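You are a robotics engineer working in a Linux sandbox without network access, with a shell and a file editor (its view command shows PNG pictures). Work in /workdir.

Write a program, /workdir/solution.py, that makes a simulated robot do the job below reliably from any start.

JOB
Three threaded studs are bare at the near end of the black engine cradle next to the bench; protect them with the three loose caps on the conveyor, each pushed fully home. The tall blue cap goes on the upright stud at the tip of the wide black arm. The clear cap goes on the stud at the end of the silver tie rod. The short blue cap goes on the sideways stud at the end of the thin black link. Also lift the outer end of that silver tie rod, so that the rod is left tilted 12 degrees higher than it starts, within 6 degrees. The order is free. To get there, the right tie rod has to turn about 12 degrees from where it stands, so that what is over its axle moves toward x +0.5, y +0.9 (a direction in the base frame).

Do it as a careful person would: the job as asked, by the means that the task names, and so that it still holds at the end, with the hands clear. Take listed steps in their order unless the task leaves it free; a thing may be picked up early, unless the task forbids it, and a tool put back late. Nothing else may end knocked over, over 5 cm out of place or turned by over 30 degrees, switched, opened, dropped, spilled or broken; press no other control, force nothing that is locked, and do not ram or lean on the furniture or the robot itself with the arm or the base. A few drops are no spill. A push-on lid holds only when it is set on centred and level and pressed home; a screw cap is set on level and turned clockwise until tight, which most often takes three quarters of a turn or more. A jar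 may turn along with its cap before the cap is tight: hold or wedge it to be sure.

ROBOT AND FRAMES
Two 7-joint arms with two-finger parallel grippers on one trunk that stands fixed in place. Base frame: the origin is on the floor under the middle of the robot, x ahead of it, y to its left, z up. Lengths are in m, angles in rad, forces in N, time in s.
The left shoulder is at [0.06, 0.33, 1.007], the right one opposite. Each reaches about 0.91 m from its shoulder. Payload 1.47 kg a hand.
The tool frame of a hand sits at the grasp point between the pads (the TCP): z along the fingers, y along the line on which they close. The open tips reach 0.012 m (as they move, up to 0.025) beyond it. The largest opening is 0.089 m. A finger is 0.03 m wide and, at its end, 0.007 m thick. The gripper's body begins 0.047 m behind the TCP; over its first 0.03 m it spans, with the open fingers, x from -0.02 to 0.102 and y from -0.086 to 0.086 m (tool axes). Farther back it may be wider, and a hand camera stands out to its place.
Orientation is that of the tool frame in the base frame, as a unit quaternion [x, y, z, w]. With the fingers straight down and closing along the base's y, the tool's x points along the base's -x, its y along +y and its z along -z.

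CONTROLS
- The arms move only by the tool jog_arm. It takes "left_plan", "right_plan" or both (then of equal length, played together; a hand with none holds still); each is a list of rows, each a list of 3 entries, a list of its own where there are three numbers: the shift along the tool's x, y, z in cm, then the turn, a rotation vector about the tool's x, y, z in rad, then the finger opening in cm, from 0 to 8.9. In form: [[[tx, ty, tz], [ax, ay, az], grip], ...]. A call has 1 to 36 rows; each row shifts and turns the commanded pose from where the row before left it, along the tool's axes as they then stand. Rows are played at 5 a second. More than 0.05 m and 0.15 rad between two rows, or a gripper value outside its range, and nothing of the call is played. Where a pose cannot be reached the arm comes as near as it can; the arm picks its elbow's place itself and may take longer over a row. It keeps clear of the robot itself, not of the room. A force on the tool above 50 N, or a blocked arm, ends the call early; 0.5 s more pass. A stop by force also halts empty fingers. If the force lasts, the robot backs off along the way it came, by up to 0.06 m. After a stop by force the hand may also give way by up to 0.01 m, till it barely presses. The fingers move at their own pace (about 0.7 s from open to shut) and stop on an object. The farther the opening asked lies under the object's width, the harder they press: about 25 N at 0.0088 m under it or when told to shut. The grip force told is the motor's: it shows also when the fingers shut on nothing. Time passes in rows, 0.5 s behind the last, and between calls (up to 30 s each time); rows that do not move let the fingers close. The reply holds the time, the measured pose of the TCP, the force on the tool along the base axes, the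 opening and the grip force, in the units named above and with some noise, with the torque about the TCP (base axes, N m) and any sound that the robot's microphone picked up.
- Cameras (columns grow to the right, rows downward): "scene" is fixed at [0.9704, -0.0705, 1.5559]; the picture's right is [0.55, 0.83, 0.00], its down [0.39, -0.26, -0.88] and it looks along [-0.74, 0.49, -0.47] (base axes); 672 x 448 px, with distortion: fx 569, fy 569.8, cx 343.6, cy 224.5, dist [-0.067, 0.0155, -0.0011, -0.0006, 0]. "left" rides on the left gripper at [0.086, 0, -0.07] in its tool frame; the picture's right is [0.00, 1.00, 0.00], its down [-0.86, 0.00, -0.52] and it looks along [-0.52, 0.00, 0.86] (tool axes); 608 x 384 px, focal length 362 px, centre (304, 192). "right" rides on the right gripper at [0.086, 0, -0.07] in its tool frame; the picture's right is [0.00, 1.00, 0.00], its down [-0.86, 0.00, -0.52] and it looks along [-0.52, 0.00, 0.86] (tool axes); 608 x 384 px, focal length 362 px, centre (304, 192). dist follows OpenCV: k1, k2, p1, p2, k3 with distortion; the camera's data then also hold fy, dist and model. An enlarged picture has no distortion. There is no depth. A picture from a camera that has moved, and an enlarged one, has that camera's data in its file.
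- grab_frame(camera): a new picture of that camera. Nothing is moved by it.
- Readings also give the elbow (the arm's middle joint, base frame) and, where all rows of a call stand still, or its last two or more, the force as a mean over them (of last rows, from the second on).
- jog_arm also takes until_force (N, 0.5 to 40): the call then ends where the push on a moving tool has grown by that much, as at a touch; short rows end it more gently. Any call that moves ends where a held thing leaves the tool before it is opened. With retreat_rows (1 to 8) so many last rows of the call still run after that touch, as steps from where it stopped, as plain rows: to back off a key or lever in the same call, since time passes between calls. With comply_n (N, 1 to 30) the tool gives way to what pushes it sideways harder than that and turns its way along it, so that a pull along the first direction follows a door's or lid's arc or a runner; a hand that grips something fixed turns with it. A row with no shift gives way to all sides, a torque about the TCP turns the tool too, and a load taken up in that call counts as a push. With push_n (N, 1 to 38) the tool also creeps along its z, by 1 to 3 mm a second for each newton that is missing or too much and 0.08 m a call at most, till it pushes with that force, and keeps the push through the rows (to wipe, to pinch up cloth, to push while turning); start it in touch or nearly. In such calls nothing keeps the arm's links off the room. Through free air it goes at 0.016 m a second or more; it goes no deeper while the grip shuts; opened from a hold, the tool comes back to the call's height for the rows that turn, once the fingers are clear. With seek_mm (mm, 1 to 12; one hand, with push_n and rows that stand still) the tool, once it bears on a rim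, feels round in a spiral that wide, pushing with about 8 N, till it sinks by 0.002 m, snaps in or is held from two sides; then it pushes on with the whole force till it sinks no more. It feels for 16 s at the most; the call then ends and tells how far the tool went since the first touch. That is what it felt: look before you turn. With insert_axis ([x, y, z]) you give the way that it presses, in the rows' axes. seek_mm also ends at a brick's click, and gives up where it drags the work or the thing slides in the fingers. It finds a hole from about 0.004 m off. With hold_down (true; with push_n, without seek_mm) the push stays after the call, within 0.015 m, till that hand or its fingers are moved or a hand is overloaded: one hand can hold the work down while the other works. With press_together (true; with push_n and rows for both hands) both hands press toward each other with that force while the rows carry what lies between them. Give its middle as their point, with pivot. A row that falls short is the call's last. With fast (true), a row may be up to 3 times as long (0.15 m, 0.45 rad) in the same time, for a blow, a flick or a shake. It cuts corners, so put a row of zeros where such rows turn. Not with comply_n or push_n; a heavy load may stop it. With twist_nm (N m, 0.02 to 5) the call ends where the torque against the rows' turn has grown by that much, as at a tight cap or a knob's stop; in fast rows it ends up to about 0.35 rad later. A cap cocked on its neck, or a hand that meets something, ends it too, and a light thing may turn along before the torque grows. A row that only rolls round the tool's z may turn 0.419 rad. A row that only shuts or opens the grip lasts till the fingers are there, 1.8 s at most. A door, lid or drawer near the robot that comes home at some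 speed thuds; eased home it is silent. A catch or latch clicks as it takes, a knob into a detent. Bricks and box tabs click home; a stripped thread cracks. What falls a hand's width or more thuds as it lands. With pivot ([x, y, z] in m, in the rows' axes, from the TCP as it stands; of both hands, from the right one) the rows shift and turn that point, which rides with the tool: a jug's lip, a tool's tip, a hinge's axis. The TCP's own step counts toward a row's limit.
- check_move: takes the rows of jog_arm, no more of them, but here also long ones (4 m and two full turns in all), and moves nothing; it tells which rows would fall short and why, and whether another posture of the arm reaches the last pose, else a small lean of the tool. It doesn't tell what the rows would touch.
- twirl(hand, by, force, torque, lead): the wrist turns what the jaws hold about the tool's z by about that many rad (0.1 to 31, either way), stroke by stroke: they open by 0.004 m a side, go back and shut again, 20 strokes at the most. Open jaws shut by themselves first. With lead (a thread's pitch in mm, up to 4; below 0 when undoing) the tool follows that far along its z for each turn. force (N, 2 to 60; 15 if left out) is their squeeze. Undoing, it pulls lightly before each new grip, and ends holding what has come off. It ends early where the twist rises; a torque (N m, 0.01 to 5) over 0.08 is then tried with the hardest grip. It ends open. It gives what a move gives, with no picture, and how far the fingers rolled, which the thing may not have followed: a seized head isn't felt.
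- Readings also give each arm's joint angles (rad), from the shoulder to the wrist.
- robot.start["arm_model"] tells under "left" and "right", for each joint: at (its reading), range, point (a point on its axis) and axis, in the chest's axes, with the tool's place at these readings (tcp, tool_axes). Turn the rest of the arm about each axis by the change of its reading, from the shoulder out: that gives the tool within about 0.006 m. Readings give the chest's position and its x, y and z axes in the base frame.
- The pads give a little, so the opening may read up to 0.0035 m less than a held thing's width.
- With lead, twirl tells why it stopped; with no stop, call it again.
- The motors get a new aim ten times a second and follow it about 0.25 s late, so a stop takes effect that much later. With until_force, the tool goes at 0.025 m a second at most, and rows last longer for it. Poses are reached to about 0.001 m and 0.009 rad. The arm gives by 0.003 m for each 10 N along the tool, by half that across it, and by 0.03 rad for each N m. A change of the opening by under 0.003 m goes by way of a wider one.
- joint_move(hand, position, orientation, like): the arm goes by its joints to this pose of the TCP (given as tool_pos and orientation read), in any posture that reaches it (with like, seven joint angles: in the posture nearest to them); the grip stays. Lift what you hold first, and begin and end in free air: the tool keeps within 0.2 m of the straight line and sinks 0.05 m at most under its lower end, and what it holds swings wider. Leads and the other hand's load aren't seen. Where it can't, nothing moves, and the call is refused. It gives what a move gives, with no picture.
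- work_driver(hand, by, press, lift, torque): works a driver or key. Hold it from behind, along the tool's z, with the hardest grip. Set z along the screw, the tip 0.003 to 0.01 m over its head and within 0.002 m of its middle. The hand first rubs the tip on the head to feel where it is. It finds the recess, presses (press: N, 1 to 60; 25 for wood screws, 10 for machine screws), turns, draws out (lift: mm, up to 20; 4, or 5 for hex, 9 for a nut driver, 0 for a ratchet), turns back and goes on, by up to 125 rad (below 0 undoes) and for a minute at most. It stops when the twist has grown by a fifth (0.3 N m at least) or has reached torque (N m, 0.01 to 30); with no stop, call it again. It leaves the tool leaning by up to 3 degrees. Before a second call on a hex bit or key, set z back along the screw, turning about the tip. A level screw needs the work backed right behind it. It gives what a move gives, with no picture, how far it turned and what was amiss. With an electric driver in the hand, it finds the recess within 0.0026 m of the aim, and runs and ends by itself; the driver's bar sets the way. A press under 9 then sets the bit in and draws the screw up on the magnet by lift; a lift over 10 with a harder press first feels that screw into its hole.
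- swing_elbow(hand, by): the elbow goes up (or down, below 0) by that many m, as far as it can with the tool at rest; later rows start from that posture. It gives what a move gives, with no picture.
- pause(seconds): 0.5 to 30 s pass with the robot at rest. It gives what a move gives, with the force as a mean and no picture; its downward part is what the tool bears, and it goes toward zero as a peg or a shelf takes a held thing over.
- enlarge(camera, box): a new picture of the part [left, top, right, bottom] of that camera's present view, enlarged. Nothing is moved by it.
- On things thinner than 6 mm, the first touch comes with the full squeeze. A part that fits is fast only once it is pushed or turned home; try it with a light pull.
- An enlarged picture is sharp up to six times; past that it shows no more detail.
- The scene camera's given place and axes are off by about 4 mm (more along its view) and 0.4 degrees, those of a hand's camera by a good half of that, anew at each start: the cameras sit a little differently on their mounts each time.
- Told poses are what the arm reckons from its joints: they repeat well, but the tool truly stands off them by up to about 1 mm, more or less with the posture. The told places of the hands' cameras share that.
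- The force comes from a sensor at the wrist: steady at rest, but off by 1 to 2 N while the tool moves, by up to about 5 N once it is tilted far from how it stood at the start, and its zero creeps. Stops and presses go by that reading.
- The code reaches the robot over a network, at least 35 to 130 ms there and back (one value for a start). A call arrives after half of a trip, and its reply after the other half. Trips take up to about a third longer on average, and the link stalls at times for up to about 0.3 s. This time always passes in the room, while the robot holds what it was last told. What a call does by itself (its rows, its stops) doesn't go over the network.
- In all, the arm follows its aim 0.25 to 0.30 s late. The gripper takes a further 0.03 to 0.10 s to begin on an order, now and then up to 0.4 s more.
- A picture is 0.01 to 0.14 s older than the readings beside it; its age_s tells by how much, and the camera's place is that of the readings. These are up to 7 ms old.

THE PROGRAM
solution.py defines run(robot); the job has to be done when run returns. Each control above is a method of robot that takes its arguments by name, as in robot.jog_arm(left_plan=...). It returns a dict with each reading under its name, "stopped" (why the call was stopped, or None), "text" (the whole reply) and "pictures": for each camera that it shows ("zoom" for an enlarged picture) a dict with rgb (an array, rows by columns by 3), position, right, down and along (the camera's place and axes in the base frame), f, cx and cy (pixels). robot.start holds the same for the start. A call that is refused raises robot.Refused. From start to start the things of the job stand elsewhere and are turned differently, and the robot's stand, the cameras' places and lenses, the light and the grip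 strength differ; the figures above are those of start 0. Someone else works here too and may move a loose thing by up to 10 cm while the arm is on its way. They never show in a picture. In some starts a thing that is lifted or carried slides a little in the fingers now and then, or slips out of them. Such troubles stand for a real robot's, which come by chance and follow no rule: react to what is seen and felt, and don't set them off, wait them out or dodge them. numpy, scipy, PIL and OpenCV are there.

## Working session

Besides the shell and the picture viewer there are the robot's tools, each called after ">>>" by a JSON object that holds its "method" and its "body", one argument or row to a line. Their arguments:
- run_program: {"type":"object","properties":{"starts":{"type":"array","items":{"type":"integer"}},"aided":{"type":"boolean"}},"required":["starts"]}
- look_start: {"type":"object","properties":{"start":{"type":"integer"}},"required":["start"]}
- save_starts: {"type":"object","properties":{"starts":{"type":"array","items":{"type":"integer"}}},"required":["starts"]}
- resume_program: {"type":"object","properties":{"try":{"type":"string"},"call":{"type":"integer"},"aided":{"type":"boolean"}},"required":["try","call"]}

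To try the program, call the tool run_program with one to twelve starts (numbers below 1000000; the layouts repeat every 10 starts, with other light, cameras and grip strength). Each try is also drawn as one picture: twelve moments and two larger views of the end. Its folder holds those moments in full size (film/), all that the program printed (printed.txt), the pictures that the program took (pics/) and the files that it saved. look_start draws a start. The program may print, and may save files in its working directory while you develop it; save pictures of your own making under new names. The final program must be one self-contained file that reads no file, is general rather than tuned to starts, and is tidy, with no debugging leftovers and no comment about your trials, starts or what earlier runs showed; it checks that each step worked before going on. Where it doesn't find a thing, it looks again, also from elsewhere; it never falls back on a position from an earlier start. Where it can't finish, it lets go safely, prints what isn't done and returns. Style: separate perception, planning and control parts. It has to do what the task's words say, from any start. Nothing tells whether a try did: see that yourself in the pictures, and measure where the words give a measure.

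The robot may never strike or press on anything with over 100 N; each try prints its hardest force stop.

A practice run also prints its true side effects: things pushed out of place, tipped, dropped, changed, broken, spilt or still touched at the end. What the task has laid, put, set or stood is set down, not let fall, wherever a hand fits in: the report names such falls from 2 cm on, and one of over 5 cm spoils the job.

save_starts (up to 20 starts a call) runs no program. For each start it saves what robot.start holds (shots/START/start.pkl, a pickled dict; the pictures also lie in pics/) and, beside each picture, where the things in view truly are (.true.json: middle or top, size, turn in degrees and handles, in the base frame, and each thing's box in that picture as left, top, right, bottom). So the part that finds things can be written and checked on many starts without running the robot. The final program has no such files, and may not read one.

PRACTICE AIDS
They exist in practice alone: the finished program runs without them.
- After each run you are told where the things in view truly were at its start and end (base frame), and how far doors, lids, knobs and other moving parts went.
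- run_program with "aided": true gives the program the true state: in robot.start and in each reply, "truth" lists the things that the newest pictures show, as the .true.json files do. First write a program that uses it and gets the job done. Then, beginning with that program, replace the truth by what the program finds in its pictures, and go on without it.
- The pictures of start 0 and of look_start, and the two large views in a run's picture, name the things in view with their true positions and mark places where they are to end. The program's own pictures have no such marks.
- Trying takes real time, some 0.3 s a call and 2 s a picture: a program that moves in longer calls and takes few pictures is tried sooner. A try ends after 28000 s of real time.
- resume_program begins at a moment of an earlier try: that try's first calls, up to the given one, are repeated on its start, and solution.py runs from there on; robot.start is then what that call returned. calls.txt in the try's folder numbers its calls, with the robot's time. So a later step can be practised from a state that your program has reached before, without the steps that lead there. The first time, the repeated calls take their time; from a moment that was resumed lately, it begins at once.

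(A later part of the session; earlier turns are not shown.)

View /workdir/pics/m_scene.png

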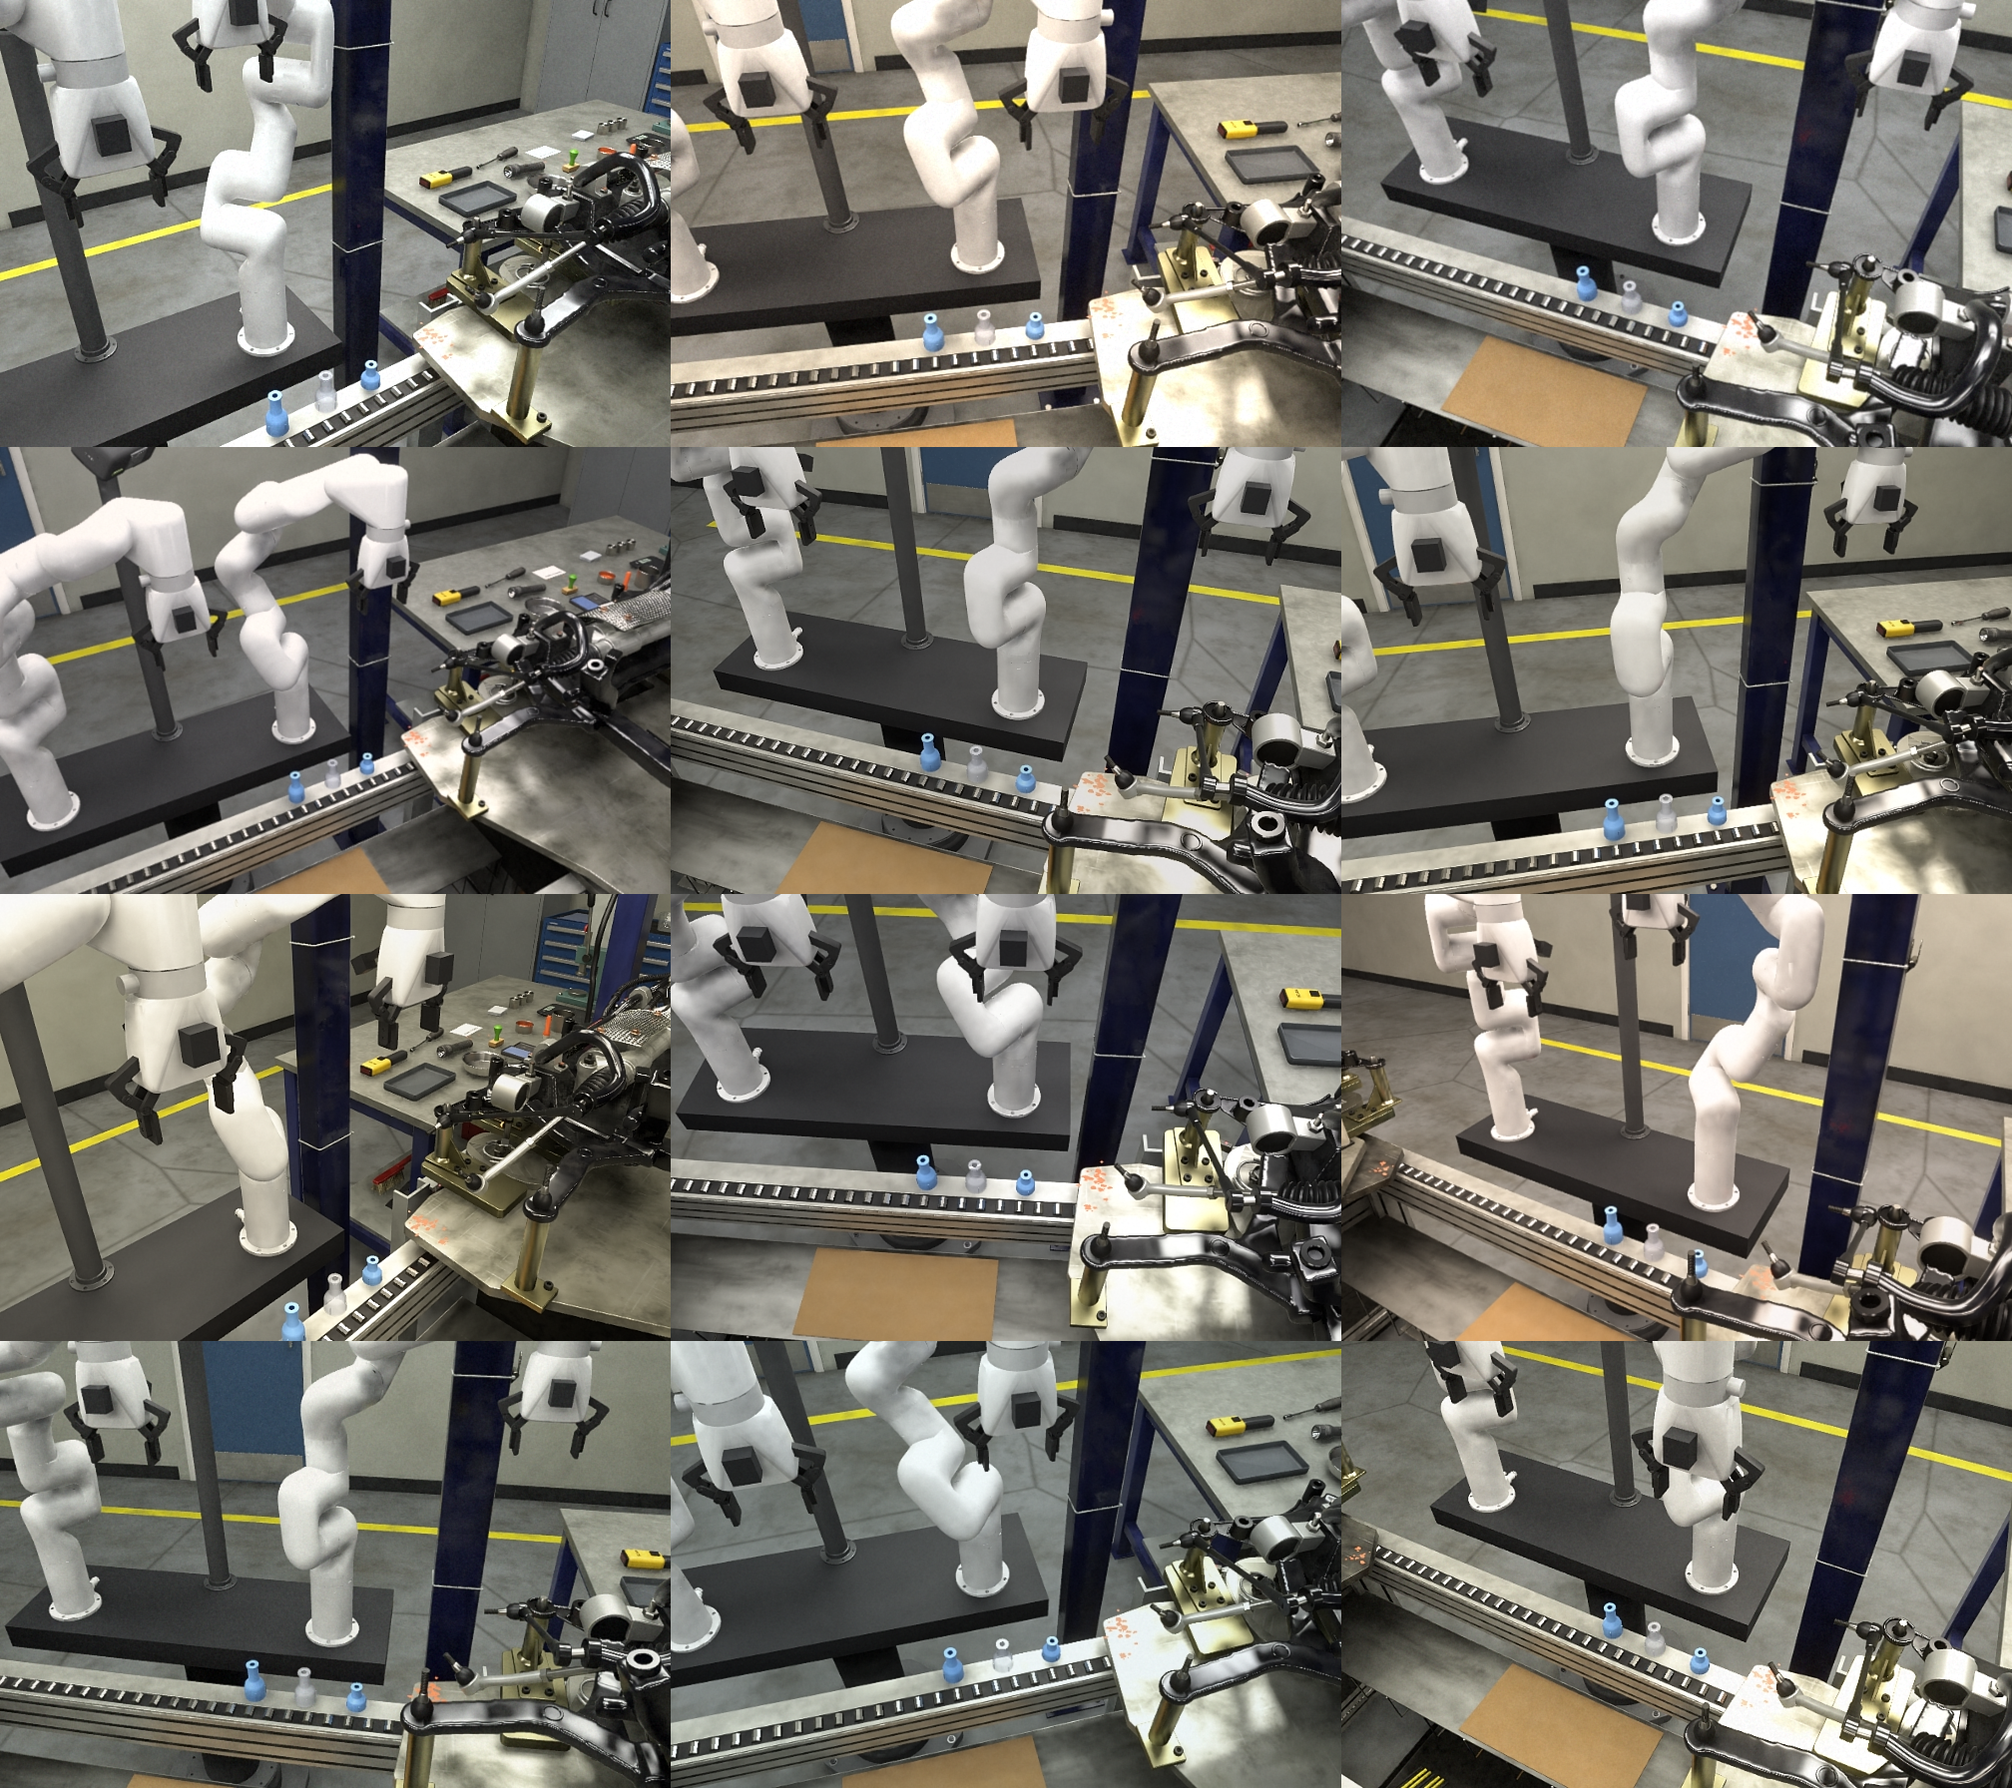

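View /workdir/pics/m_left.png

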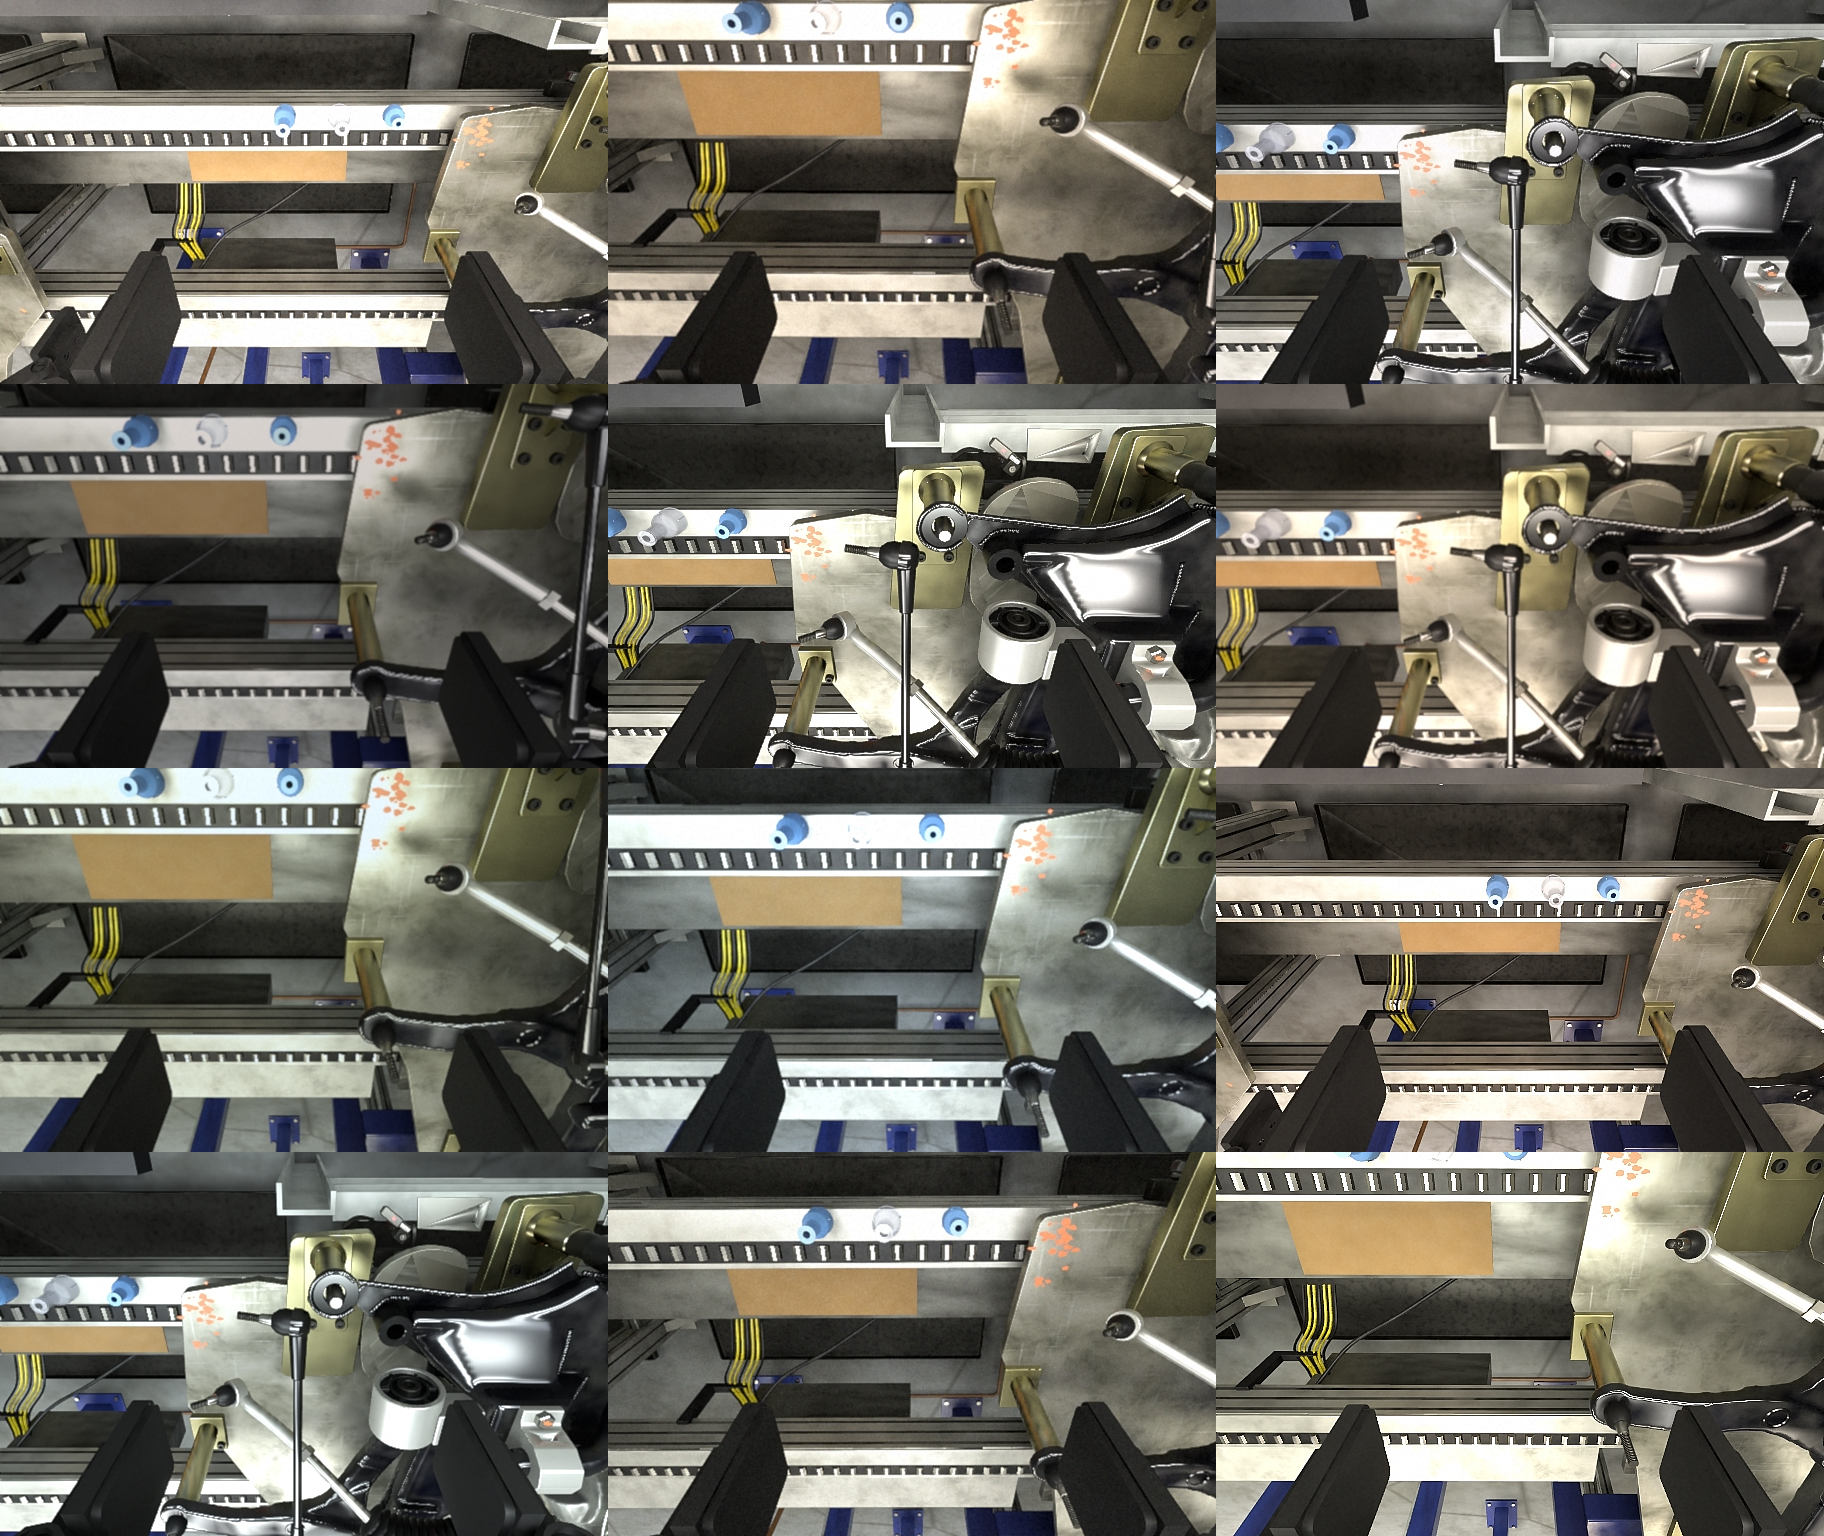

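```bash
mkdir -p /workdir/dev && cd /workdir/dev && cat > lib.py <<'EOF'
import numpy as np, cv2, pickle, time
from scipy.spatial.transform import Rotation as Rot
np.set_printoptions(precision=4, suppress=True, linewidth=160)
def unit(v):
    v=np.asarray(v,float); return v/np.linalg.norm(v)
def frame(z, xhint):
    z=unit(z); x=np.asarray(xhint,float); x=unit(x-z*(x@z)); return np.column_stack([x,np.cross(z,x),z])
CAM_P=np.array([0.086,0,-0.07]); CAM_R=frame([-0.518,0,0.8555],[0,1,0])
def cam_pose(target, along, down, dist):
    along=unit(along); down=np.asarray(down,float); down=unit(down-along*(down@along))
    Rc=np.column_stack([np.cross(down,along),down,along])
    R=Rc@CAM_R.T
    return np.asarray(target)-along*dist-R@CAM_P, R
class Arm:
    def __init__(s, robot, hand='left'):
        s.r=robot; s.h=hand; s.last=robot.start; s.grip=min(8.9,s.last[hand+'_gripper_width']*100); s.n=0
    def take(s,rep):
        if s.h+'_tool_pos' in rep: s.last=rep
        return rep
    @property
    def p(s): return np.array(s.last[s.h+'_tool_pos'])
    @property
    def R(s): return Rot.from_quat(s.last[s.h+'_orientation']).as_matrix()
    @property
    def q(s): return np.array(s.last[s.h+'_joint angles'])
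    @property
    def F(s): return np.array(s.last[s.h+'_ft_force'])
    @property
    def w(s): return s.last[s.h+'_gripper_width']
    def rows(s,poses,step=0.04,astep=0.14,p0=None,R0=None):
        p0=s.p if p0 is None else p0; R0=s.R if R0 is None else R0; out=[]
        for p,R in poses:
            rv=Rot.from_matrix(R0.T@R).as_rotvec(); d=p-p0
            n=max(1,int(np.ceil(max(np.linalg.norm(d)/step,np.linalg.norm(rv)/astep))))
            Rk=R0
            for k in range(n):
                out.append([list(map(float,Rk.T@d/n*100)),list(map(float,rv/n)),float(s.grip)])
                Rk=Rk@Rot.from_rotvec(rv/n).as_matrix()
            p0,R0=p,R
        return out
    def jog(s,rows,**kw):
        for i in range(0,len(rows),36):
            rep=s.take(s.r.jog_arm(**{s.h+'_plan':rows[i:i+36]},**kw))
            if rep['stopped']: break
        return rep
    def go(s,p,R=None,step=0.04,astep=0.14,**kw):
        p=np.asarray(p,float); R=s.R if R is None else R
        rep=s.jog(s.rows([(p,R)],step,astep),**kw)
        print('go',p,'err',(s.p-p)*1000,'rot',Rot.from_matrix(s.R@R.T).as_rotvec(),'F',s.F,'q',s.q,'t',rep['t'],rep['stopped'])
        return rep
    def jm(s,p,R,like=None):
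        kw={} if like is None else {'like':[float(x) for x in like]}
        rep=s.take(s.r.joint_move(hand=s.h,position=[float(x) for x in p],orientation=[float(x) for x in Rot.from_matrix(R).as_quat()],**kw))
        print('jm',p,'err',(s.p-p)*1000,'rot',Rot.from_matrix(s.R@R.T).as_rotvec(),'q',s.q,'t',rep['t'],rep['stopped'])
        return rep
    def setgrip(s,g,n=1):
        s.grip=g; rep=s.jog([[[0,0,0],[0,0,0],g]]*n); print('grip',g,s.w,s.last[s.h+'_grip_force'],'F',s.F); return rep
    def snap(s,cam=None):
        cam=cam or s.h
        return s.r.grab_frame(camera=cam)['pictures'][cam]
    def zoom(s,box,cam=None):
        return s.r.enlarge(camera=cam or s.h,box=[int(round(b)) for b in box])['pictures']['zoom']
def proj(pic,P):
    d=np.asarray(P,float)-pic['position']
    z=d@pic['along']
    return np.stack([pic['cx']+pic['f']*(d@pic['right'])/z, pic['cy']+pic['f']*(d@pic['down'])/z],-1)
def box_at(pic,P,mag=4):
    h,w=pic['rgb'].shape[:2]; u,v=proj(pic,P); bw,bh=w/mag,h/mag
    l=min(max(u-bw/2,0),w-bw); t=min(max(v-bh/2,0),h-bh)
    return [l,t,l+bw,t+bh]
EOF
cat > mk.sh <<'EOF'
#!/bin/bash
cat /workdir/dev/lib.py "$@" > /workdir/solution.py
EOF
chmod +x mk.sh
cat > e1.py <<'EOF'
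def run(robot):
    a=Arm(robot)
    D=frame([0,0,-1],[-1,0,0])
    rep=a.go([0.33,0.33,1.25],D)
    print(rep.keys(), rep['text'], {k:list(v.keys()) for k,v in rep['pictures'].items()})
    rep=a.go([0.28,0.30,1.02],D)
    print(rep.get('truth'))
    pic=a.snap()
    for y in (0.23,0.30,0.37):
        z=a.zoom(box_at(pic,[0.28,y,0.85],3))
    print({k:(v if k!='rgb' else v.shape) for k,v in z.items()})
    rep=a.go([0.26,0.30,0.93],D)
    print(rep.get('truth'))
    rep=a.go([0.33,0.33,1.15],D)
    # toward the cradle
    Y=frame([0,0,-1],[0,-1,0])
    a.go([0.36,0.42,1.2],frame([0,0,-1],[-1,-1,0]))
    rep=a.go([0.40,0.48,1.2],Y)
    print(rep.get('truth'))
    for P,al,dist in (([0.278,0.675,0.989],[0,0.5,-0.86],0.25),([0.411,0.598,0.954],[0,0.5,-0.86],0.28),([0.575,0.533,1.043],[0,0.6,-0.8],0.25)):
        p,R=cam_pose(P,al,[0,1,1],dist)
        rep=a.go(p,R)
        pic=a.snap(); a.zoom(box_at(pic,P,4))
    print(rep.get('truth'))
EOF
./mk.sh e1.py
```

```text
(no output)
```

>>> {"method": "run_program", "body": {
  "starts": [1],
  "aided": true
}}

```text
start 1: the program ran to its end; ended at 14 s after 19 calls; force stops 0; side effects: none; picture: runs/003_start1/film.png
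truly, at the start (base frame, m): right ball joint stud middle [0.575, 0.533, 1.043], turned to -0.0 degrees (shut -180.0, open 180.0); right tie rod stud middle [0.411, 0.598, 0.954], turned to 0.0 degrees (shut -180.0, open 180.0); right link stud middle [0.278, 0.683, 0.989], turned to 0.0 degrees (shut -180.0, open 180.0); right tie rod middle [0.443, 0.674, 0.98], turned to -0.1 degrees (shut 0.0, open 20.0); right stabiliser link middle [0.398, 0.704, 1.046], turned to -0.0 degrees (shut 0.0, open 70.0); right control arm middle [0.564, 0.725, 1.018], turned to -0.1 degrees (shut 0.0, open 14.0)
truly, at the end (base frame, m): right ball joint stud middle [0.575, 0.533, 1.043], turned to -0.0 degrees (shut -180.0, open 180.0); right tie rod stud middle [0.411, 0.598, 0.954], turned to 0.0 degrees (shut -180.0, open 180.0); right link stud middle [0.278, 0.683, 0.989], turned to 0.0 degrees (shut -180.0, open 180.0); right tie rod middle [0.443, 0.674, 0.98], turned to -0.1 degrees (shut 0.0, open 20.0); right stabiliser link middle [0.398, 0.704, 1.046], turned to -0.0 degrees (shut 0.0, open 70.0); right control arm middle [0.564, 0.725, 1.018], turned to -0.1 degrees (shut 0.0, open 14.0); short link cap middle [0.327, 0.42, 0.799], turned -90.0 degrees; tie rod cap middle [0.327, 0.32, 0.811], turned -90.0 degrees
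truly, parts that move: right ball joint stud turns from -180 (shut) to 180 (open) degrees: -0 at the start, -0 to -0 on the way, -0 at the end; right tie rod stud turns from -180 (shut) to 180 (open) degrees: 0 at the start, 0 to 0 on the way, 0 at the end; right link stud turns from -180 (shut) to 180 (open) degrees: 0 at the start, 0 to 0 on the way, 0 at the end; right tie rod turns from 0 (shut) to 20 (open) degrees: -0.1 at the start, -0.1 to -0.1 on the way, -0.1 at the end; right stabiliser link turns from 0 (shut) to 70 (open) degrees: -0 at the start, -0 to -0 on the way, -0 at the end; right control arm turns from 0 (shut) to 14 (open) degrees: -0.1 at the start, -0.1 to -0.1 on the way, -0.1 at the end
0, 'shut_open': [0.0, 70.0]}, {'name': 'right control arm', 'centre': [0.564, 0.725, 1.018], 'handles': [[0.575, 0.618, 1.028]], 'moves': 'turns', 'axis': [-1.0, 0.0, 0.0], 'pivot': [0.55, 0.813, 1.022], 'now': -0.1, 'shut_open': [0.0, 14.0]}, {'name': 'short link cap', 'centre': [0.327, 0.42, 0.799], 'size': [0.039, 0.039, 0.048], 'yaw': -90.0, 'tilt': 0, 'foot_top_z': [0.775, 0.823]}, {'name': 'tie rod cap', 'centre': [0.327, 0.32, 0.811], 'size': [0.043, 0.043, 0.072], 'yaw': -90.0, 'tilt': 0, 'foot_top_z': [0.775, 0.847]}]
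go [0.278  0.6341 1.1336] err [-0.3    -0.3838  0.0947] rot [ 0.0008 -0.0057 -0.0028] F [-0.2 -0.4  0.3] q [-2.67  -0.979  0.88   1.805  0.77   1.984  2.99 ] t 11.3 None
go [0.411  0.542  1.1245] err [ 1.1    -0.0051 -0.3405] rot [0.0122 0.0057 0.0028] F [-0.2  0.2  0.3] q [-3.053 -1.562  0.438  1.634  1.407  2.704  3.06 ] t 13.0 None
go [0.575  0.4755 1.1818] err [-163.       66.6992  -57.7476] rot [-0.1132 -0.0001  0.0028] F [ 0.1 -0.1 -0.1] q [-3.054 -1.559  0.443  1.634  1.41   2.707  3.061] t 14.0 None
[{'name': 'right ball joint stud', 'centre': [0.575, 0.533, 1.043], 'moves': 'turns', 'axis': [0.0, 0.0, 1.0], 'pivot': [0.575, 0.533, 1.027], 'now': -0.0, 'shut_open': [-180.0, 180.0]}, {'name': 'right tie rod stud', 'centre': [0.411, 0.598, 0.954], 'moves': 'turns', 'axis': [-0.21, -0.7, 0.69], 'pivot': [0.414, 0.607, 0.945], 'now': 0.0, 'shut_open': [-180.0, 180.0]}, {'name': 'right link stud', 'centre': [0.278, 0.683, 0.989], 'moves': 'turns', 'axis': [-0.08, -0.98, -0.16], 'pivot': [0.279, 0.696, 0.991], 'now': 0.0, 'shut_open': [-180.0, 180.0]}, {'name': 'right tie rod', 'centre': [0.443, 0.674, 0.98], 'moves': 'turns', 'axis': [-0.88, 0.48, 0.0], 'pivot': [0.505, 0.795, 1.077], 'now': -0.1, 'shut_open': [0.0, 20.0]}, {'name': 'right stabiliser link', 'centre': [0.398, 0.704, 1.046], 'handles': [[0.408, 0.699, 1.05]], 'moves': 'turns', 'axis': [0.0, 1.0, 0.0], 'pivot': [0.537, 0.702, 1.109], 'now': -0.0, 'shut_open': [0.0, 70.0]}, {'name': 'right control arm', 'centre': [0.564, 0.725, 1.018], 'handles': [[0.575, 0.618, 1.028]], 'moves': 'turns', 'axis': [-1.0, 0.0, 0.0], 'pivot': [0.55, 0.813, 1.022], 'now': -0.1, 'shut_open': [0.0, 14.0]}, {'name': 'short link cap', 'centre': [0.327, 0.42, 0.799], 'size': [0.039, 0.039, 0.048], 'yaw': -90.0, 'tilt': 0, 'foot_top_z':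 [0.775, 0.823]}, {'name': 'tie rod cap', 'centre': [0.327, 0.32, 0.811], 'size': [0.043, 0.043, 0.072], 'yaw': -90.0, 'tilt': 0, 'foot_top_z': [0.775, 0.847]}]
```

```bash
cd /workdir/runs/003_start1; ls . pics film; cat calls.txt; cut -c1-900 printed.txt | grep -v "^\[{" | head -50
```

```text
.:
calls.txt
film
film.png
pics
printed.txt
solution.py

film:
00_0s.png
01_0s.png
02_6s.png
03_6s.png
04_6s.png
05_6s.png
06_13s.png
07_13s.png
08_13s.png
09_13s.png
10_14s.png
11_14s.png

pics:
000_left.json
000_left.png
000_right.json
000_right.png
000_scene.json
000_scene.png
003_left.json
003_left.png
004_zoom.json
004_zoom.png
005_zoom.json
005_zoom.png
006_zoom.json
006_zoom.png
013_left.json
013_left.png
014_zoom.json
014_zoom.png
017_left.json
017_left.png
018_zoom.json
018_zoom.png
020_left.json
020_left.png
021_zoom.json
021_zoom.png
1 1.3 s jog_arm
2 3.1 s jog_arm
3 3.1 s grab_frame
4 3.2 s enlarge
5 3.2 s enlarge
6 3.3 s enlarge
7 4.5 s jog_arm
8 6.5 s jog_arm
9 8.3 s jog_arm
10 9.5 s jog_arm
11 11.3 s jog_arm
12 11.3 s grab_frame
13 11.4 s enlarge
14 13.0 s jog_arm
15 13.1 s grab_frame
16 13.1 s enlarge
17 14.0 s jog_arm
18 14.0 s grab_frame
19 14.1 s enlarge
go [0.33 0.33 1.25] err [-0.6 -0.5  0. ] rot [0.002 0.    0.   ] F [-0.4  0.   0.4] q [-0.794 -0.574  0.41   1.642  0.241  2.023  2.805] t 1.3 None
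dict_keys(['stopped', 'text', 't', 'left_tool_pos', 'left_orientation', 'left_ft_force', 'left_wrist_torque', 'left_gripper_width', 'left_grip_force', 'left_joint angles', 'left_elbow', 'right_tool_pos', 'right_orientation', 'right_ft_force', 'right_wrist_torque', 'right_gripper_width', 'right_grip_force', 'right_joint angles', 'right_elbow', "left joints allow a turn about the tool's z of", 'chest position', 'chest axes', 'truth', 'pictures']) t: 1.3
left_tool_pos: [0.3294, 0.3295, 1.25]
left_orientation: [0.0, 1.0, 0.001, 0.0]
left_ft_force: [-0.4, 0.0, 0.4]
left_wrist_torque: [-0.01, -0.06, 0.01]
left_gripper_width: 0.0889
left_grip_force: 0.0
left_joint angles: [-0.794, -0.574, 0.41, 1.642, 0.241, 2.023, 2.805]
left_elbow: [-0.008, 0.231, 1.2789]
right_tool_pos: [0.315, 0.0577, 1.2567]
right_orientation: [0.0, 1.0, 0.001, -0.001]
right_ft_force: [0.2, -0.1, 0.3]
right_wrist_torque: [0.03, 0.04, -0.01]
right_gripper_width: 0.0889
right_grip_force: 0.1
right_joint angles: [0.906, 0.225, 0.113, 0.881, -0.026, 2.035, -2.136]
right_elbow: [0.1271, -0.2348, 1.281]
left joints allow a turn about the tool's z of: [6.283, -0.698]
chest position: [-0.0, -0.0001, 1.0069]
chest axes: [[1.0, 0.0, 0.0], [0.0, 1.0, 0.0], [0.0, 0.0, 1.0]] {}
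go [0.28 0.3  1.02] err [ 1.1  0.7 -0.3] rot [0.002 0.    0.   ] F [0.3 0.  0.4] q [-0.649 -1.084  0.476  2.571  0.415  1.6    2.742] t 3.1 None
{'position': array([0.1951, 0.3011, 1.0909]), 'right': array([-0.0003,  1.    ,  0.0004]), 'down': array([0.8559, 0.    , 0.5171]), 'along': array([ 0.5171,  0.0004, -0.8559]), 'f': 1083.7, 'cx': 6.0, 'cy': 416.6, 'age_s': 0.035, 'rgb': (384, 608, 3)}
go [0.26 0.3  0.93] err [-0.2 -1.2  0.5] rot [0.002 0.    0.   ] F [-0.1 -0.2  0.3] q [-0.553 -1.215  0.571  2.861  0.534  1.456  2.74 ] t 4.5 None
go [0.33 0.33 1.15] err [-0.3  2.4 -0.1] rot [-0.008 -0.004  0.   ] F [ 0.2 -0.1  0.5] q [-0.785 -0.757  0.419  2.065  0.298  1.782  2.735] t 6.5 None
go [0.36 0.42 1.2 ] err [ 0.5 -1.4  0.6] rot [0.0029 0.0034 0.0005] F [ 0.9 -0.2  0.3] q [-1.602 -0.742  0.679  1.747  0.473  1.97   3.06 ] t 8.3 None
go [0.4  0.48 1.2 ] err [-24.9 -38.3  -0.3] rot [-0.0029  0.0057 -0.5002] F [0. 0. 0.] q [-2.08  -0.942  0.74   1.656  0.703  2.15   3.058] t 9.5 None
go [0.278  0.6341 1.1336] err [-0.3    -0.3838  0.0947] rot [ 0.0008 -0.0057 -0.0028] F [-0.2 -0.4  0.3] q [-2.67  -0.979  0.88   1.805  0.77   1.984  2.99 ] t 11.3 None
go [0.411  0.542  1.1245] err [ 1.1    -0.0051 -0.3405] rot [0.0122 0.0057 0.0028] F [-0.2  0.2  0.3] q [-3.053 -1.562  0.438  1.634  1.407  2.704  3.06 ] t 13.0 None
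go [0.575  0.4755 1.1818] err [-163.       66.6992  -57.7476] rot [-0.1132 -0.0001  0.0028] F [ 0.1 -0.1 -0.1] q [-3.054 -1.559  0.443  1.634  1.41   2.707  3.061] t 14.0 None
```

```bash
cd /workdir/dev; cat > mont.py <<'EOF'
import sys,cv2,numpy as np
out=sys.argv[1]; cols=int(sys.argv[2]); sc=float(sys.argv[3]); fs=sys.argv[4:]
ims=[cv2.imread(f) for f in fs]
w=int(608*sc);h=int(384*sc)
T=[]
for f,i in zip(fs,ims):
    s=min(w/i.shape[1],h/i.shape[0]); r=cv2.resize(i,None,fx=s,fy=s,interpolation=cv2.INTER_AREA)
    t=np.zeros((h,w,3),np.uint8); r=r[:h,:w]; t[:r.shape[0],:r.shape[1]]=r
    pp=f.split('/'); lab=(pp[-3]+' ' if len(pp)>2 else '')+pp[-1][:-4]
    cv2.putText(t,lab,(3,12),0,0.4,(0,255,255),1); T.append(t)
while len(T)%cols: T.append(np.zeros((h,w,3),np.uint8))
cv2.imwrite(out,np.vstack([np.hstack(T[i:i+cols]) for i in range(0,len(T),cols)]))
EOF
cd ../runs/003_start1/pics; python3 /workdir/dev/mont.py /workdir/pics/a.png 2 1 003_left.png 004_zoom.png 005_zoom.png 006_zoom.png 013_left.png 014_zoom.png 017_left.png 018_zoom.png
```

```text
(no output)
```

View /workdir/pics/a.png

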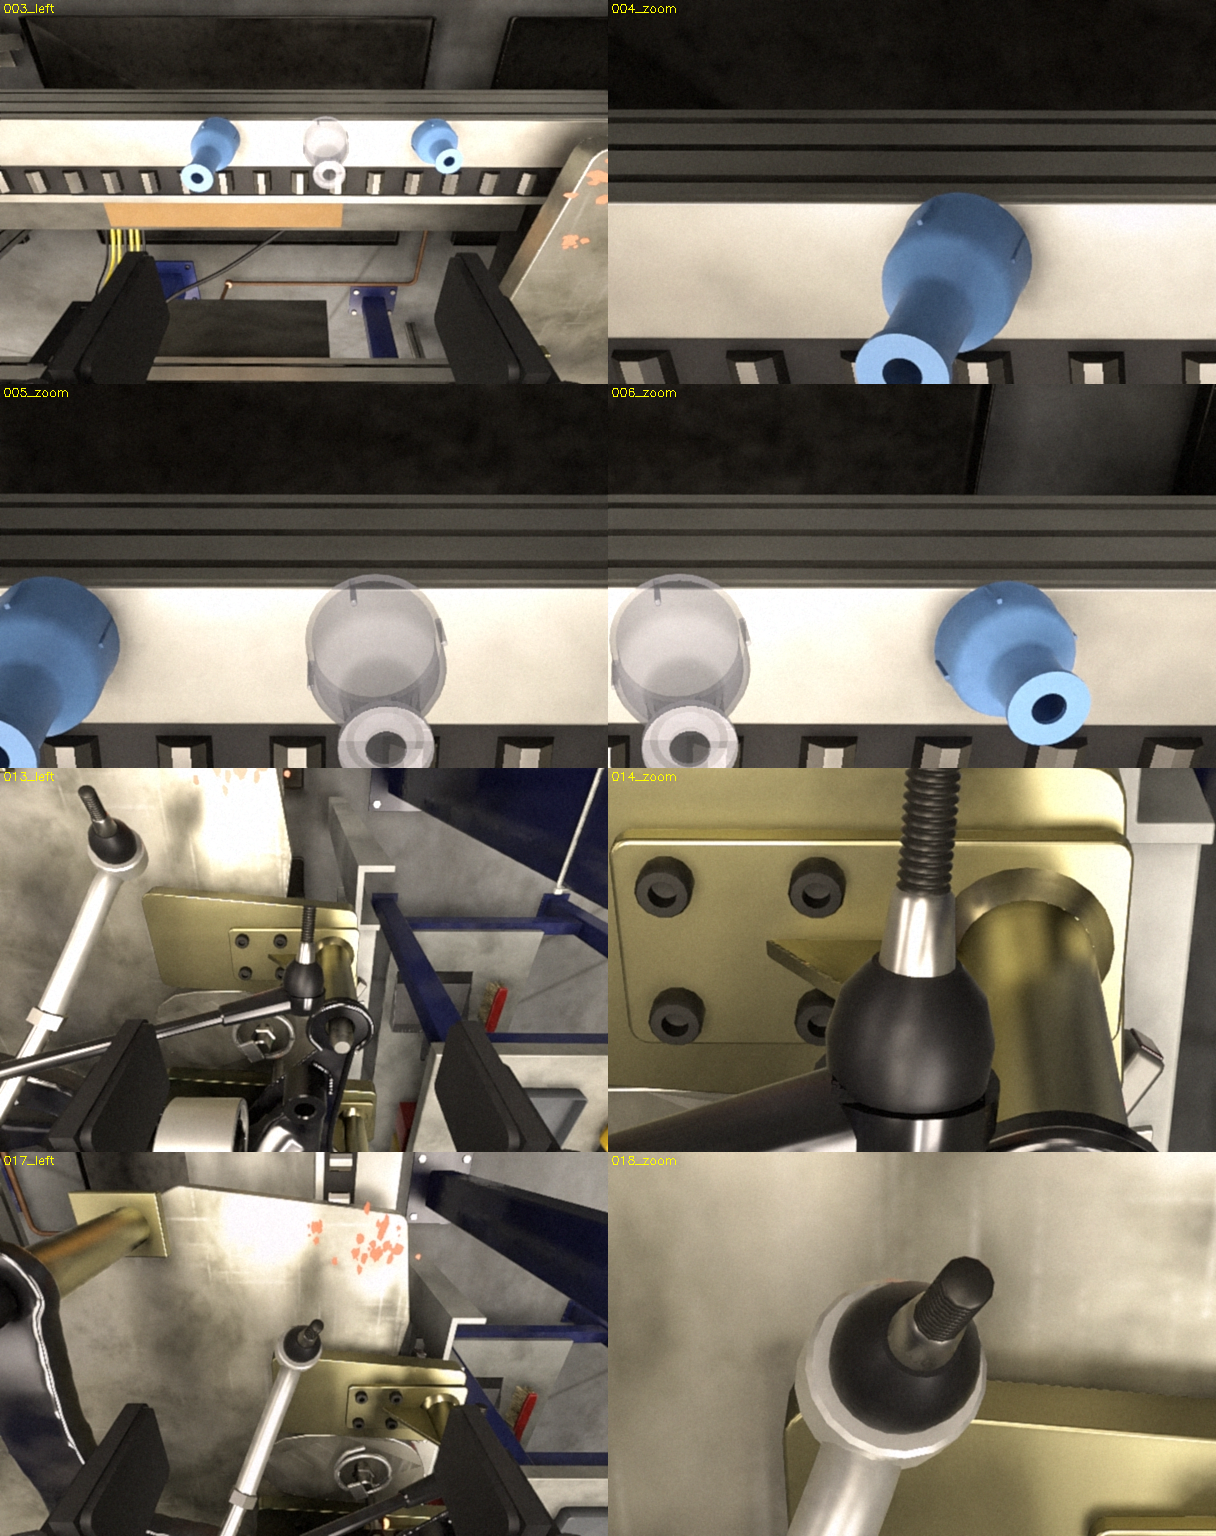

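```bash
cd /workdir/dev; cat > kin.py <<'EOF'
class Kin:
    def __init__(s,start,hand='left'):
        m=start['arm_model'][hand]
        s.at=np.array(m['at']); s.rng=np.array(m['range']); s.pt=np.array(m['point'])+np.array(start['chest position'])
        s.ax=np.array([unit(a) for a in m['axis']]); s.tcp=np.array(m['tcp'])+np.array(start['chest position'])
        s.R0=Rot.from_matrix(np.array(m['tool_axes']).T).as_matrix()
    def fk(s,q):
        R=np.eye(3); t=np.zeros(3); P=[];A=[]
        for i in range(7):
            P.append(R@s.pt[i]+t); A.append(R@s.ax[i])
            Ri=cv2.Rodrigues(s.ax[i]*(q[i]-s.at[i]))[0]
            t=t+R@(s.pt[i]-Ri@s.pt[i]); R=R@Ri
        return R@s.tcp+t,R@s.R0,np.array(P),np.array(A)
    def ik(s,p,R,q0,it=100,margin=0.05):
        q=np.array(q0,float)
        for k in range(it):
            pp,RR,P,A=s.fk(q)
            e=np.r_[p-pp,0.3*cv2.Rodrigues(R@RR.T)[0].ravel()]
            if np.linalg.norm(e)<2e-4: return q
            J=np.vstack([np.cross(A,pp-P).T,0.3*A.T])
            dq=J.T@np.linalg.solve(J@J.T+1e-4*np.eye(6),e)
            dq*=min(1,0.4/np.abs(dq).max())
            q=np.clip(q+dq,s.rng[:,0]+margin,s.rng[:,1]-margin)
        return None
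EOF
cat > t1.py <<'EOF'
exec(open('lib.py').read()); exec(open('kin.py').read())
st=pickle.load(open('../shots/1/start.pkl','rb')); K=Kin(st)
print(K.fk([-0.649,-1.084,0.476,2.571,0.415,1.6,2.742])[:2])
print(K.fk([-3.053,-1.562,0.438,1.634,1.407,2.704,3.06])[:2])
print(K.fk(np.zeros(7)))
rng=np.random.default_rng(0)
def sols(p,R,n=40):
    out=[]
    for i in range(n):
        q=K.ik(p,R,rng.uniform(K.rng[:,0],K.rng[:,1]))
        if q is not None:
            P=K.fk(q)[2]
            out.append((min((q-K.rng[:,0]).min(),(K.rng[:,1]-q).min()),q,P[3],P[5]))
    out=[o for o in out if o[2][2]>1.1]
    out.sort(key=lambda o:-o[0]); return out
ax=unit([-0.08,-0.98,-0.16]); piv=np.array([0.279,0.696,0.991])
for dy in (0,-0.05):
  for name,xh in (('camup',[0,0,1]),('cam-x',[-1,0,0]),('cam+x',[1,0,0])):
    for d in (0.055,0.12):
        o=sols(piv+ax*d+[0,dy,0],frame(-ax,xh))
        print(dy,name,d,len(o))
        for k in o[:2]: print('    ',np.round(k[0],2),np.round(k[1],2),np.round(k[2],2),np.round(k[3],2))
EOF
python3 t1.py
```

```text
(array([0.2815, 0.3007, 1.0198]), array([[-1.    ,  0.0007,  0.0005],
       [ 0.0007,  1.    ,  0.0025],
       [-0.0005,  0.0025, -1.    ]]))
(array([0.4117, 0.5423, 1.1242]), array([[ 0.0048, -1.    , -0.0034],
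       [-1.    , -0.0048, -0.0062],
       [ 0.0062,  0.0035, -1.    ]]))
(array([-0.0409,  0.33  ,  1.8892]), array([[-1.,  0.,  0.],
       [-0., -1., -0.],
       [ 0., -0.,  1.]]), array([[ 0.06  ,  0.3299,  1.0069],
       [ 0.06  ,  0.3299,  1.0069],
       [ 0.06  ,  0.3299,  1.2999],
       [ 0.1126,  0.33  ,  1.2999],
       [ 0.0351,  0.3299,  1.6423],
       [ 0.0351,  0.3299,  1.6423],
       [-0.041 ,  0.33  ,  1.7394]]), array([[ 0.    ,  0.    , -1.    ],
       [-0.0001,  1.    ,  0.    ],
       [-0.    , -0.    , -1.    ],
       [-0.0001,  1.    , -0.    ],
       [-0.0001, -0.0001, -1.    ],
       [-0.    ,  1.    , -0.    ],
       [-0.    ,  0.    , -1.    ]]))
0 camup 0.055 8
     0.28 [ 0.79  1.07 -0.89  2.88  1.37 -0.99  0.57] [0.28 0.16 1.12] [0.21 0.41 0.88]
     0.16 [ 1.91  0.37 -2.22  2.99 -1.92  1.32  2.9 ] [0.07 0.24 1.29] [0.24 0.39 1.02]
0 camup 0.12 6
     0.11 [ 2.17  0.44 -2.09  3.05 -1.55  1.35  2.83] [0.04 0.22 1.28] [0.23 0.33 1.  ]
     0.11 [ 2.59  0.28 -2.54  3.05 -1.62  1.56  2.83] [0.04 0.28 1.3 ] [0.23 0.33 1.  ]
0 cam-x 0.055 10
     0.3 [-2.56 -0.88  2.36  2.86  1.32 -1.23  2.06] [0.29 0.22 1.16] [0.22 0.41 0.88]
     0.21 [-1.62 -0.85  1.37  2.95 -1.79  0.84 -1.69] [0.12 0.12 1.21] [0.25 0.39 1.02]
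0 cam-x 0.12 14
     0.11 [-0.68 -0.31  0.73  3.05 -1.61  1.52 -1.89] [0.04 0.27 1.3 ] [0.23 0.33 1.  ]
     0.11 [-0.39 -0.25  0.43  3.05 -1.64  1.61 -1.9 ] [0.04 0.3  1.3 ] [0.23 0.33 1.  ]
0 cam+x 0.055 3
     0.12 [ 2.6   0.24 -2.93  3.   -2.    1.53  1.24] [0.05 0.31 1.3 ] [0.23 0.39 1.01]
     0.08 [-2.34  0.8   1.77  3.08 -2.54  2.14  0.8 ] [-0.04  0.51  1.22] [0.2  0.39 1.  ]
0 cam+x 0.12 2
     0.1 [ 0.17 -0.23 -0.15  3.06 -1.69  1.74  1.23] [0.04 0.34 1.3 ] [0.22 0.33 1.  ]
     0.1 [ 1.95  0.77 -1.81  3.06 -1.41  1.01  1.22] [0.04 0.13 1.23] [0.22 0.33 1.  ]
-0.05 camup 0.055 6
     0.29 [-2.11 -1.05  2.3   2.87  1.7  -0.92  0.35] [0.23 0.12 1.12] [0.23 0.36 0.87]
     0.29 [-2.14 -1.02  2.32  2.87  1.68 -0.95  0.36] [0.24 0.12 1.13] [0.23 0.36 0.87]
-0.05 camup 0.12 3
     0.31 [ 0.78  0.74 -0.44  2.85  1.86 -1.33  0.28] [0.24 0.18 1.19] [0.23 0.3  0.86]
     0.05 [ 0.32  0.65 -0.1   2.86  1.75 -1.61  0.36] [0.27 0.27 1.21] [0.22 0.3  0.86]
-0.05 cam-x 0.055 7
     0.12 [-0.91 -0.43  0.89  3.04 -1.65  1.37 -1.92] [0.04 0.23 1.29] [0.23 0.34 1.01]
     0.11 [-2.85 -0.64  2.77  2.87  1.46 -1.55  1.92] [0.27 0.29 1.21] [0.23 0.36 0.87]
-0.05 cam-x 0.12 11
     0.33 [-2.09 -0.87  2.51  2.83  1.96 -1.13  1.74] [0.21 0.13 1.16] [0.24 0.3  0.86]
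     0.15 [ 1.5  -0.54 -1.24  3.01 -1.55  2.27 -1.85] [0.1  0.47 1.27] [0.23 0.28 1.  ]
-0.05 cam+x 0.055 8
     0.29 [ 1.11  1.13 -0.87  2.87  1.75 -0.82 -1.26] [0.22 0.1  1.1 ] [0.23 0.36 0.87]
     0.29 [-2.17 -0.99  2.33  2.87  1.67 -0.99 -1.22] [0.24 0.13 1.14] [0.23 0.36 0.87]
-0.05 cam+x 0.12 5
     0.37 [-1.85 -1.05  2.35  2.79  2.12 -0.9  -1.56] [0.17 0.08 1.12] [0.25 0.3  0.86]
     0.14 [ 1.24 -0.33 -0.95  3.02 -1.47  2.05  1.27] [0.08 0.41 1.29] [0.23 0.28 1.  ]
```

```bash
cd /workdir/dev; cat > e2.py <<'EOF'
def run(robot):
    a=Arm(robot); K=Kin(robot.start)
    D=frame([0,0,-1],[-1,0,0])
    def nat(p,R):
        b=-np.arctan2(p[1]-0.33,p[0]-0.06)
        best=None
        for j7 in (-2,-1,0,1,2):
            q=K.ik(p,R,[b,-0.3,0,1.8,0,1.7,j7])
            if q is not None and (best is None or abs(q[6]-j7)<best[0]): best=(abs(q[6]-j7),q)
        return best[1]
    def jm(p,R):
        p=np.array(p,float); a.jm(p,R,nat(p,R))
    jm([0.42,0.33,1.25],frame([0,0,-1],[0,1,0]))
    jm([0.42,0.30,1.1],frame([0,0,-1],[1,0,0]))
    for y in (0.22,0.32):
        p,R=cam_pose([0.327,y,0.81],[-0.9,0,-0.42],[0,0,1],0.25)
        print(p,R)
        rep=a.go(p,R)
        pic=a.snap(); a.zoom(box_at(pic,[0.327,y,0.812],2.5))
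    a.zoom(box_at(pic,[0.327,0.42,0.80],3))
    print([t for t in a.setgrip(8.9)['truth'] if 'cap' in t['name']])
    a.go([0.42,0.33,1.2],frame([0,0,-1],[1,0,0]))
    for P,al,dn,dist in (([0.575,0.533,1.06],[0.3,0.85,-0.35],[0,0,1],0.22),([0.405,0.58,0.97],[0,0.6,-0.8],[0,1,1],0.25),([0.405,0.58,0.97],[0,-0.4,-0.9],[0,-1,1],0.28),([0.278,0.67,0.989],[0,0,-1],[0,-1,0],0.25)):
        p,R=cam_pose(P,al,dn,dist)
        print(p,R)
        jm(p+[0,0,max(0,1.22-p[2])],R)
        rep=a.go(p,R)
        pic=a.snap(); a.zoom(box_at(pic,P,3))
        a.go(p+[0,0,max(0,1.22-p[2])],R)
EOF
./mk.sh kin.py e2.py; python3 - <<'EOF'
exec(open('/workdir/dev/lib.py').read())
for P,al,dn,dist in (([0.327,0.22,0.81],[-0.9,0,-0.42],[0,0,1],0.25),([0.575,0.533,1.06],[0.3,0.85,-0.35],[0,0,1],0.22),([0.405,0.58,0.97],[0,0.6,-0.8],[0,1,1],0.25),([0.405,0.58,0.97],[0,-0.4,-0.9],[0,-1,1],0.28),([0.278,0.67,0.989],[0,0,-1],[0,-1,0],0.25)):
    p,R=cam_pose(P,al,dn,dist); print(p,R[:,0],R[:,2])
EOF
```

```text
[0.4431 0.22   0.9054] [ 0.8311  0.     -0.5561] [-0.5561  0.     -0.8311]
[0.5436 0.4441 1.1366] [-0.2637 -0.7473 -0.6099] [ 0.203   0.5752 -0.7925]
[0.405  0.5225 1.1088] [ 0.     -0.9951 -0.0989] [ 0.      0.0989 -0.9951]
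[0.405  0.6172 1.1456] [0.     0.992  0.1259] [ 0.      0.1259 -0.992 ]
[0.278  0.6327 1.1346] [0.     0.8554 0.5179] [ 0.      0.5179 -0.8554]
```

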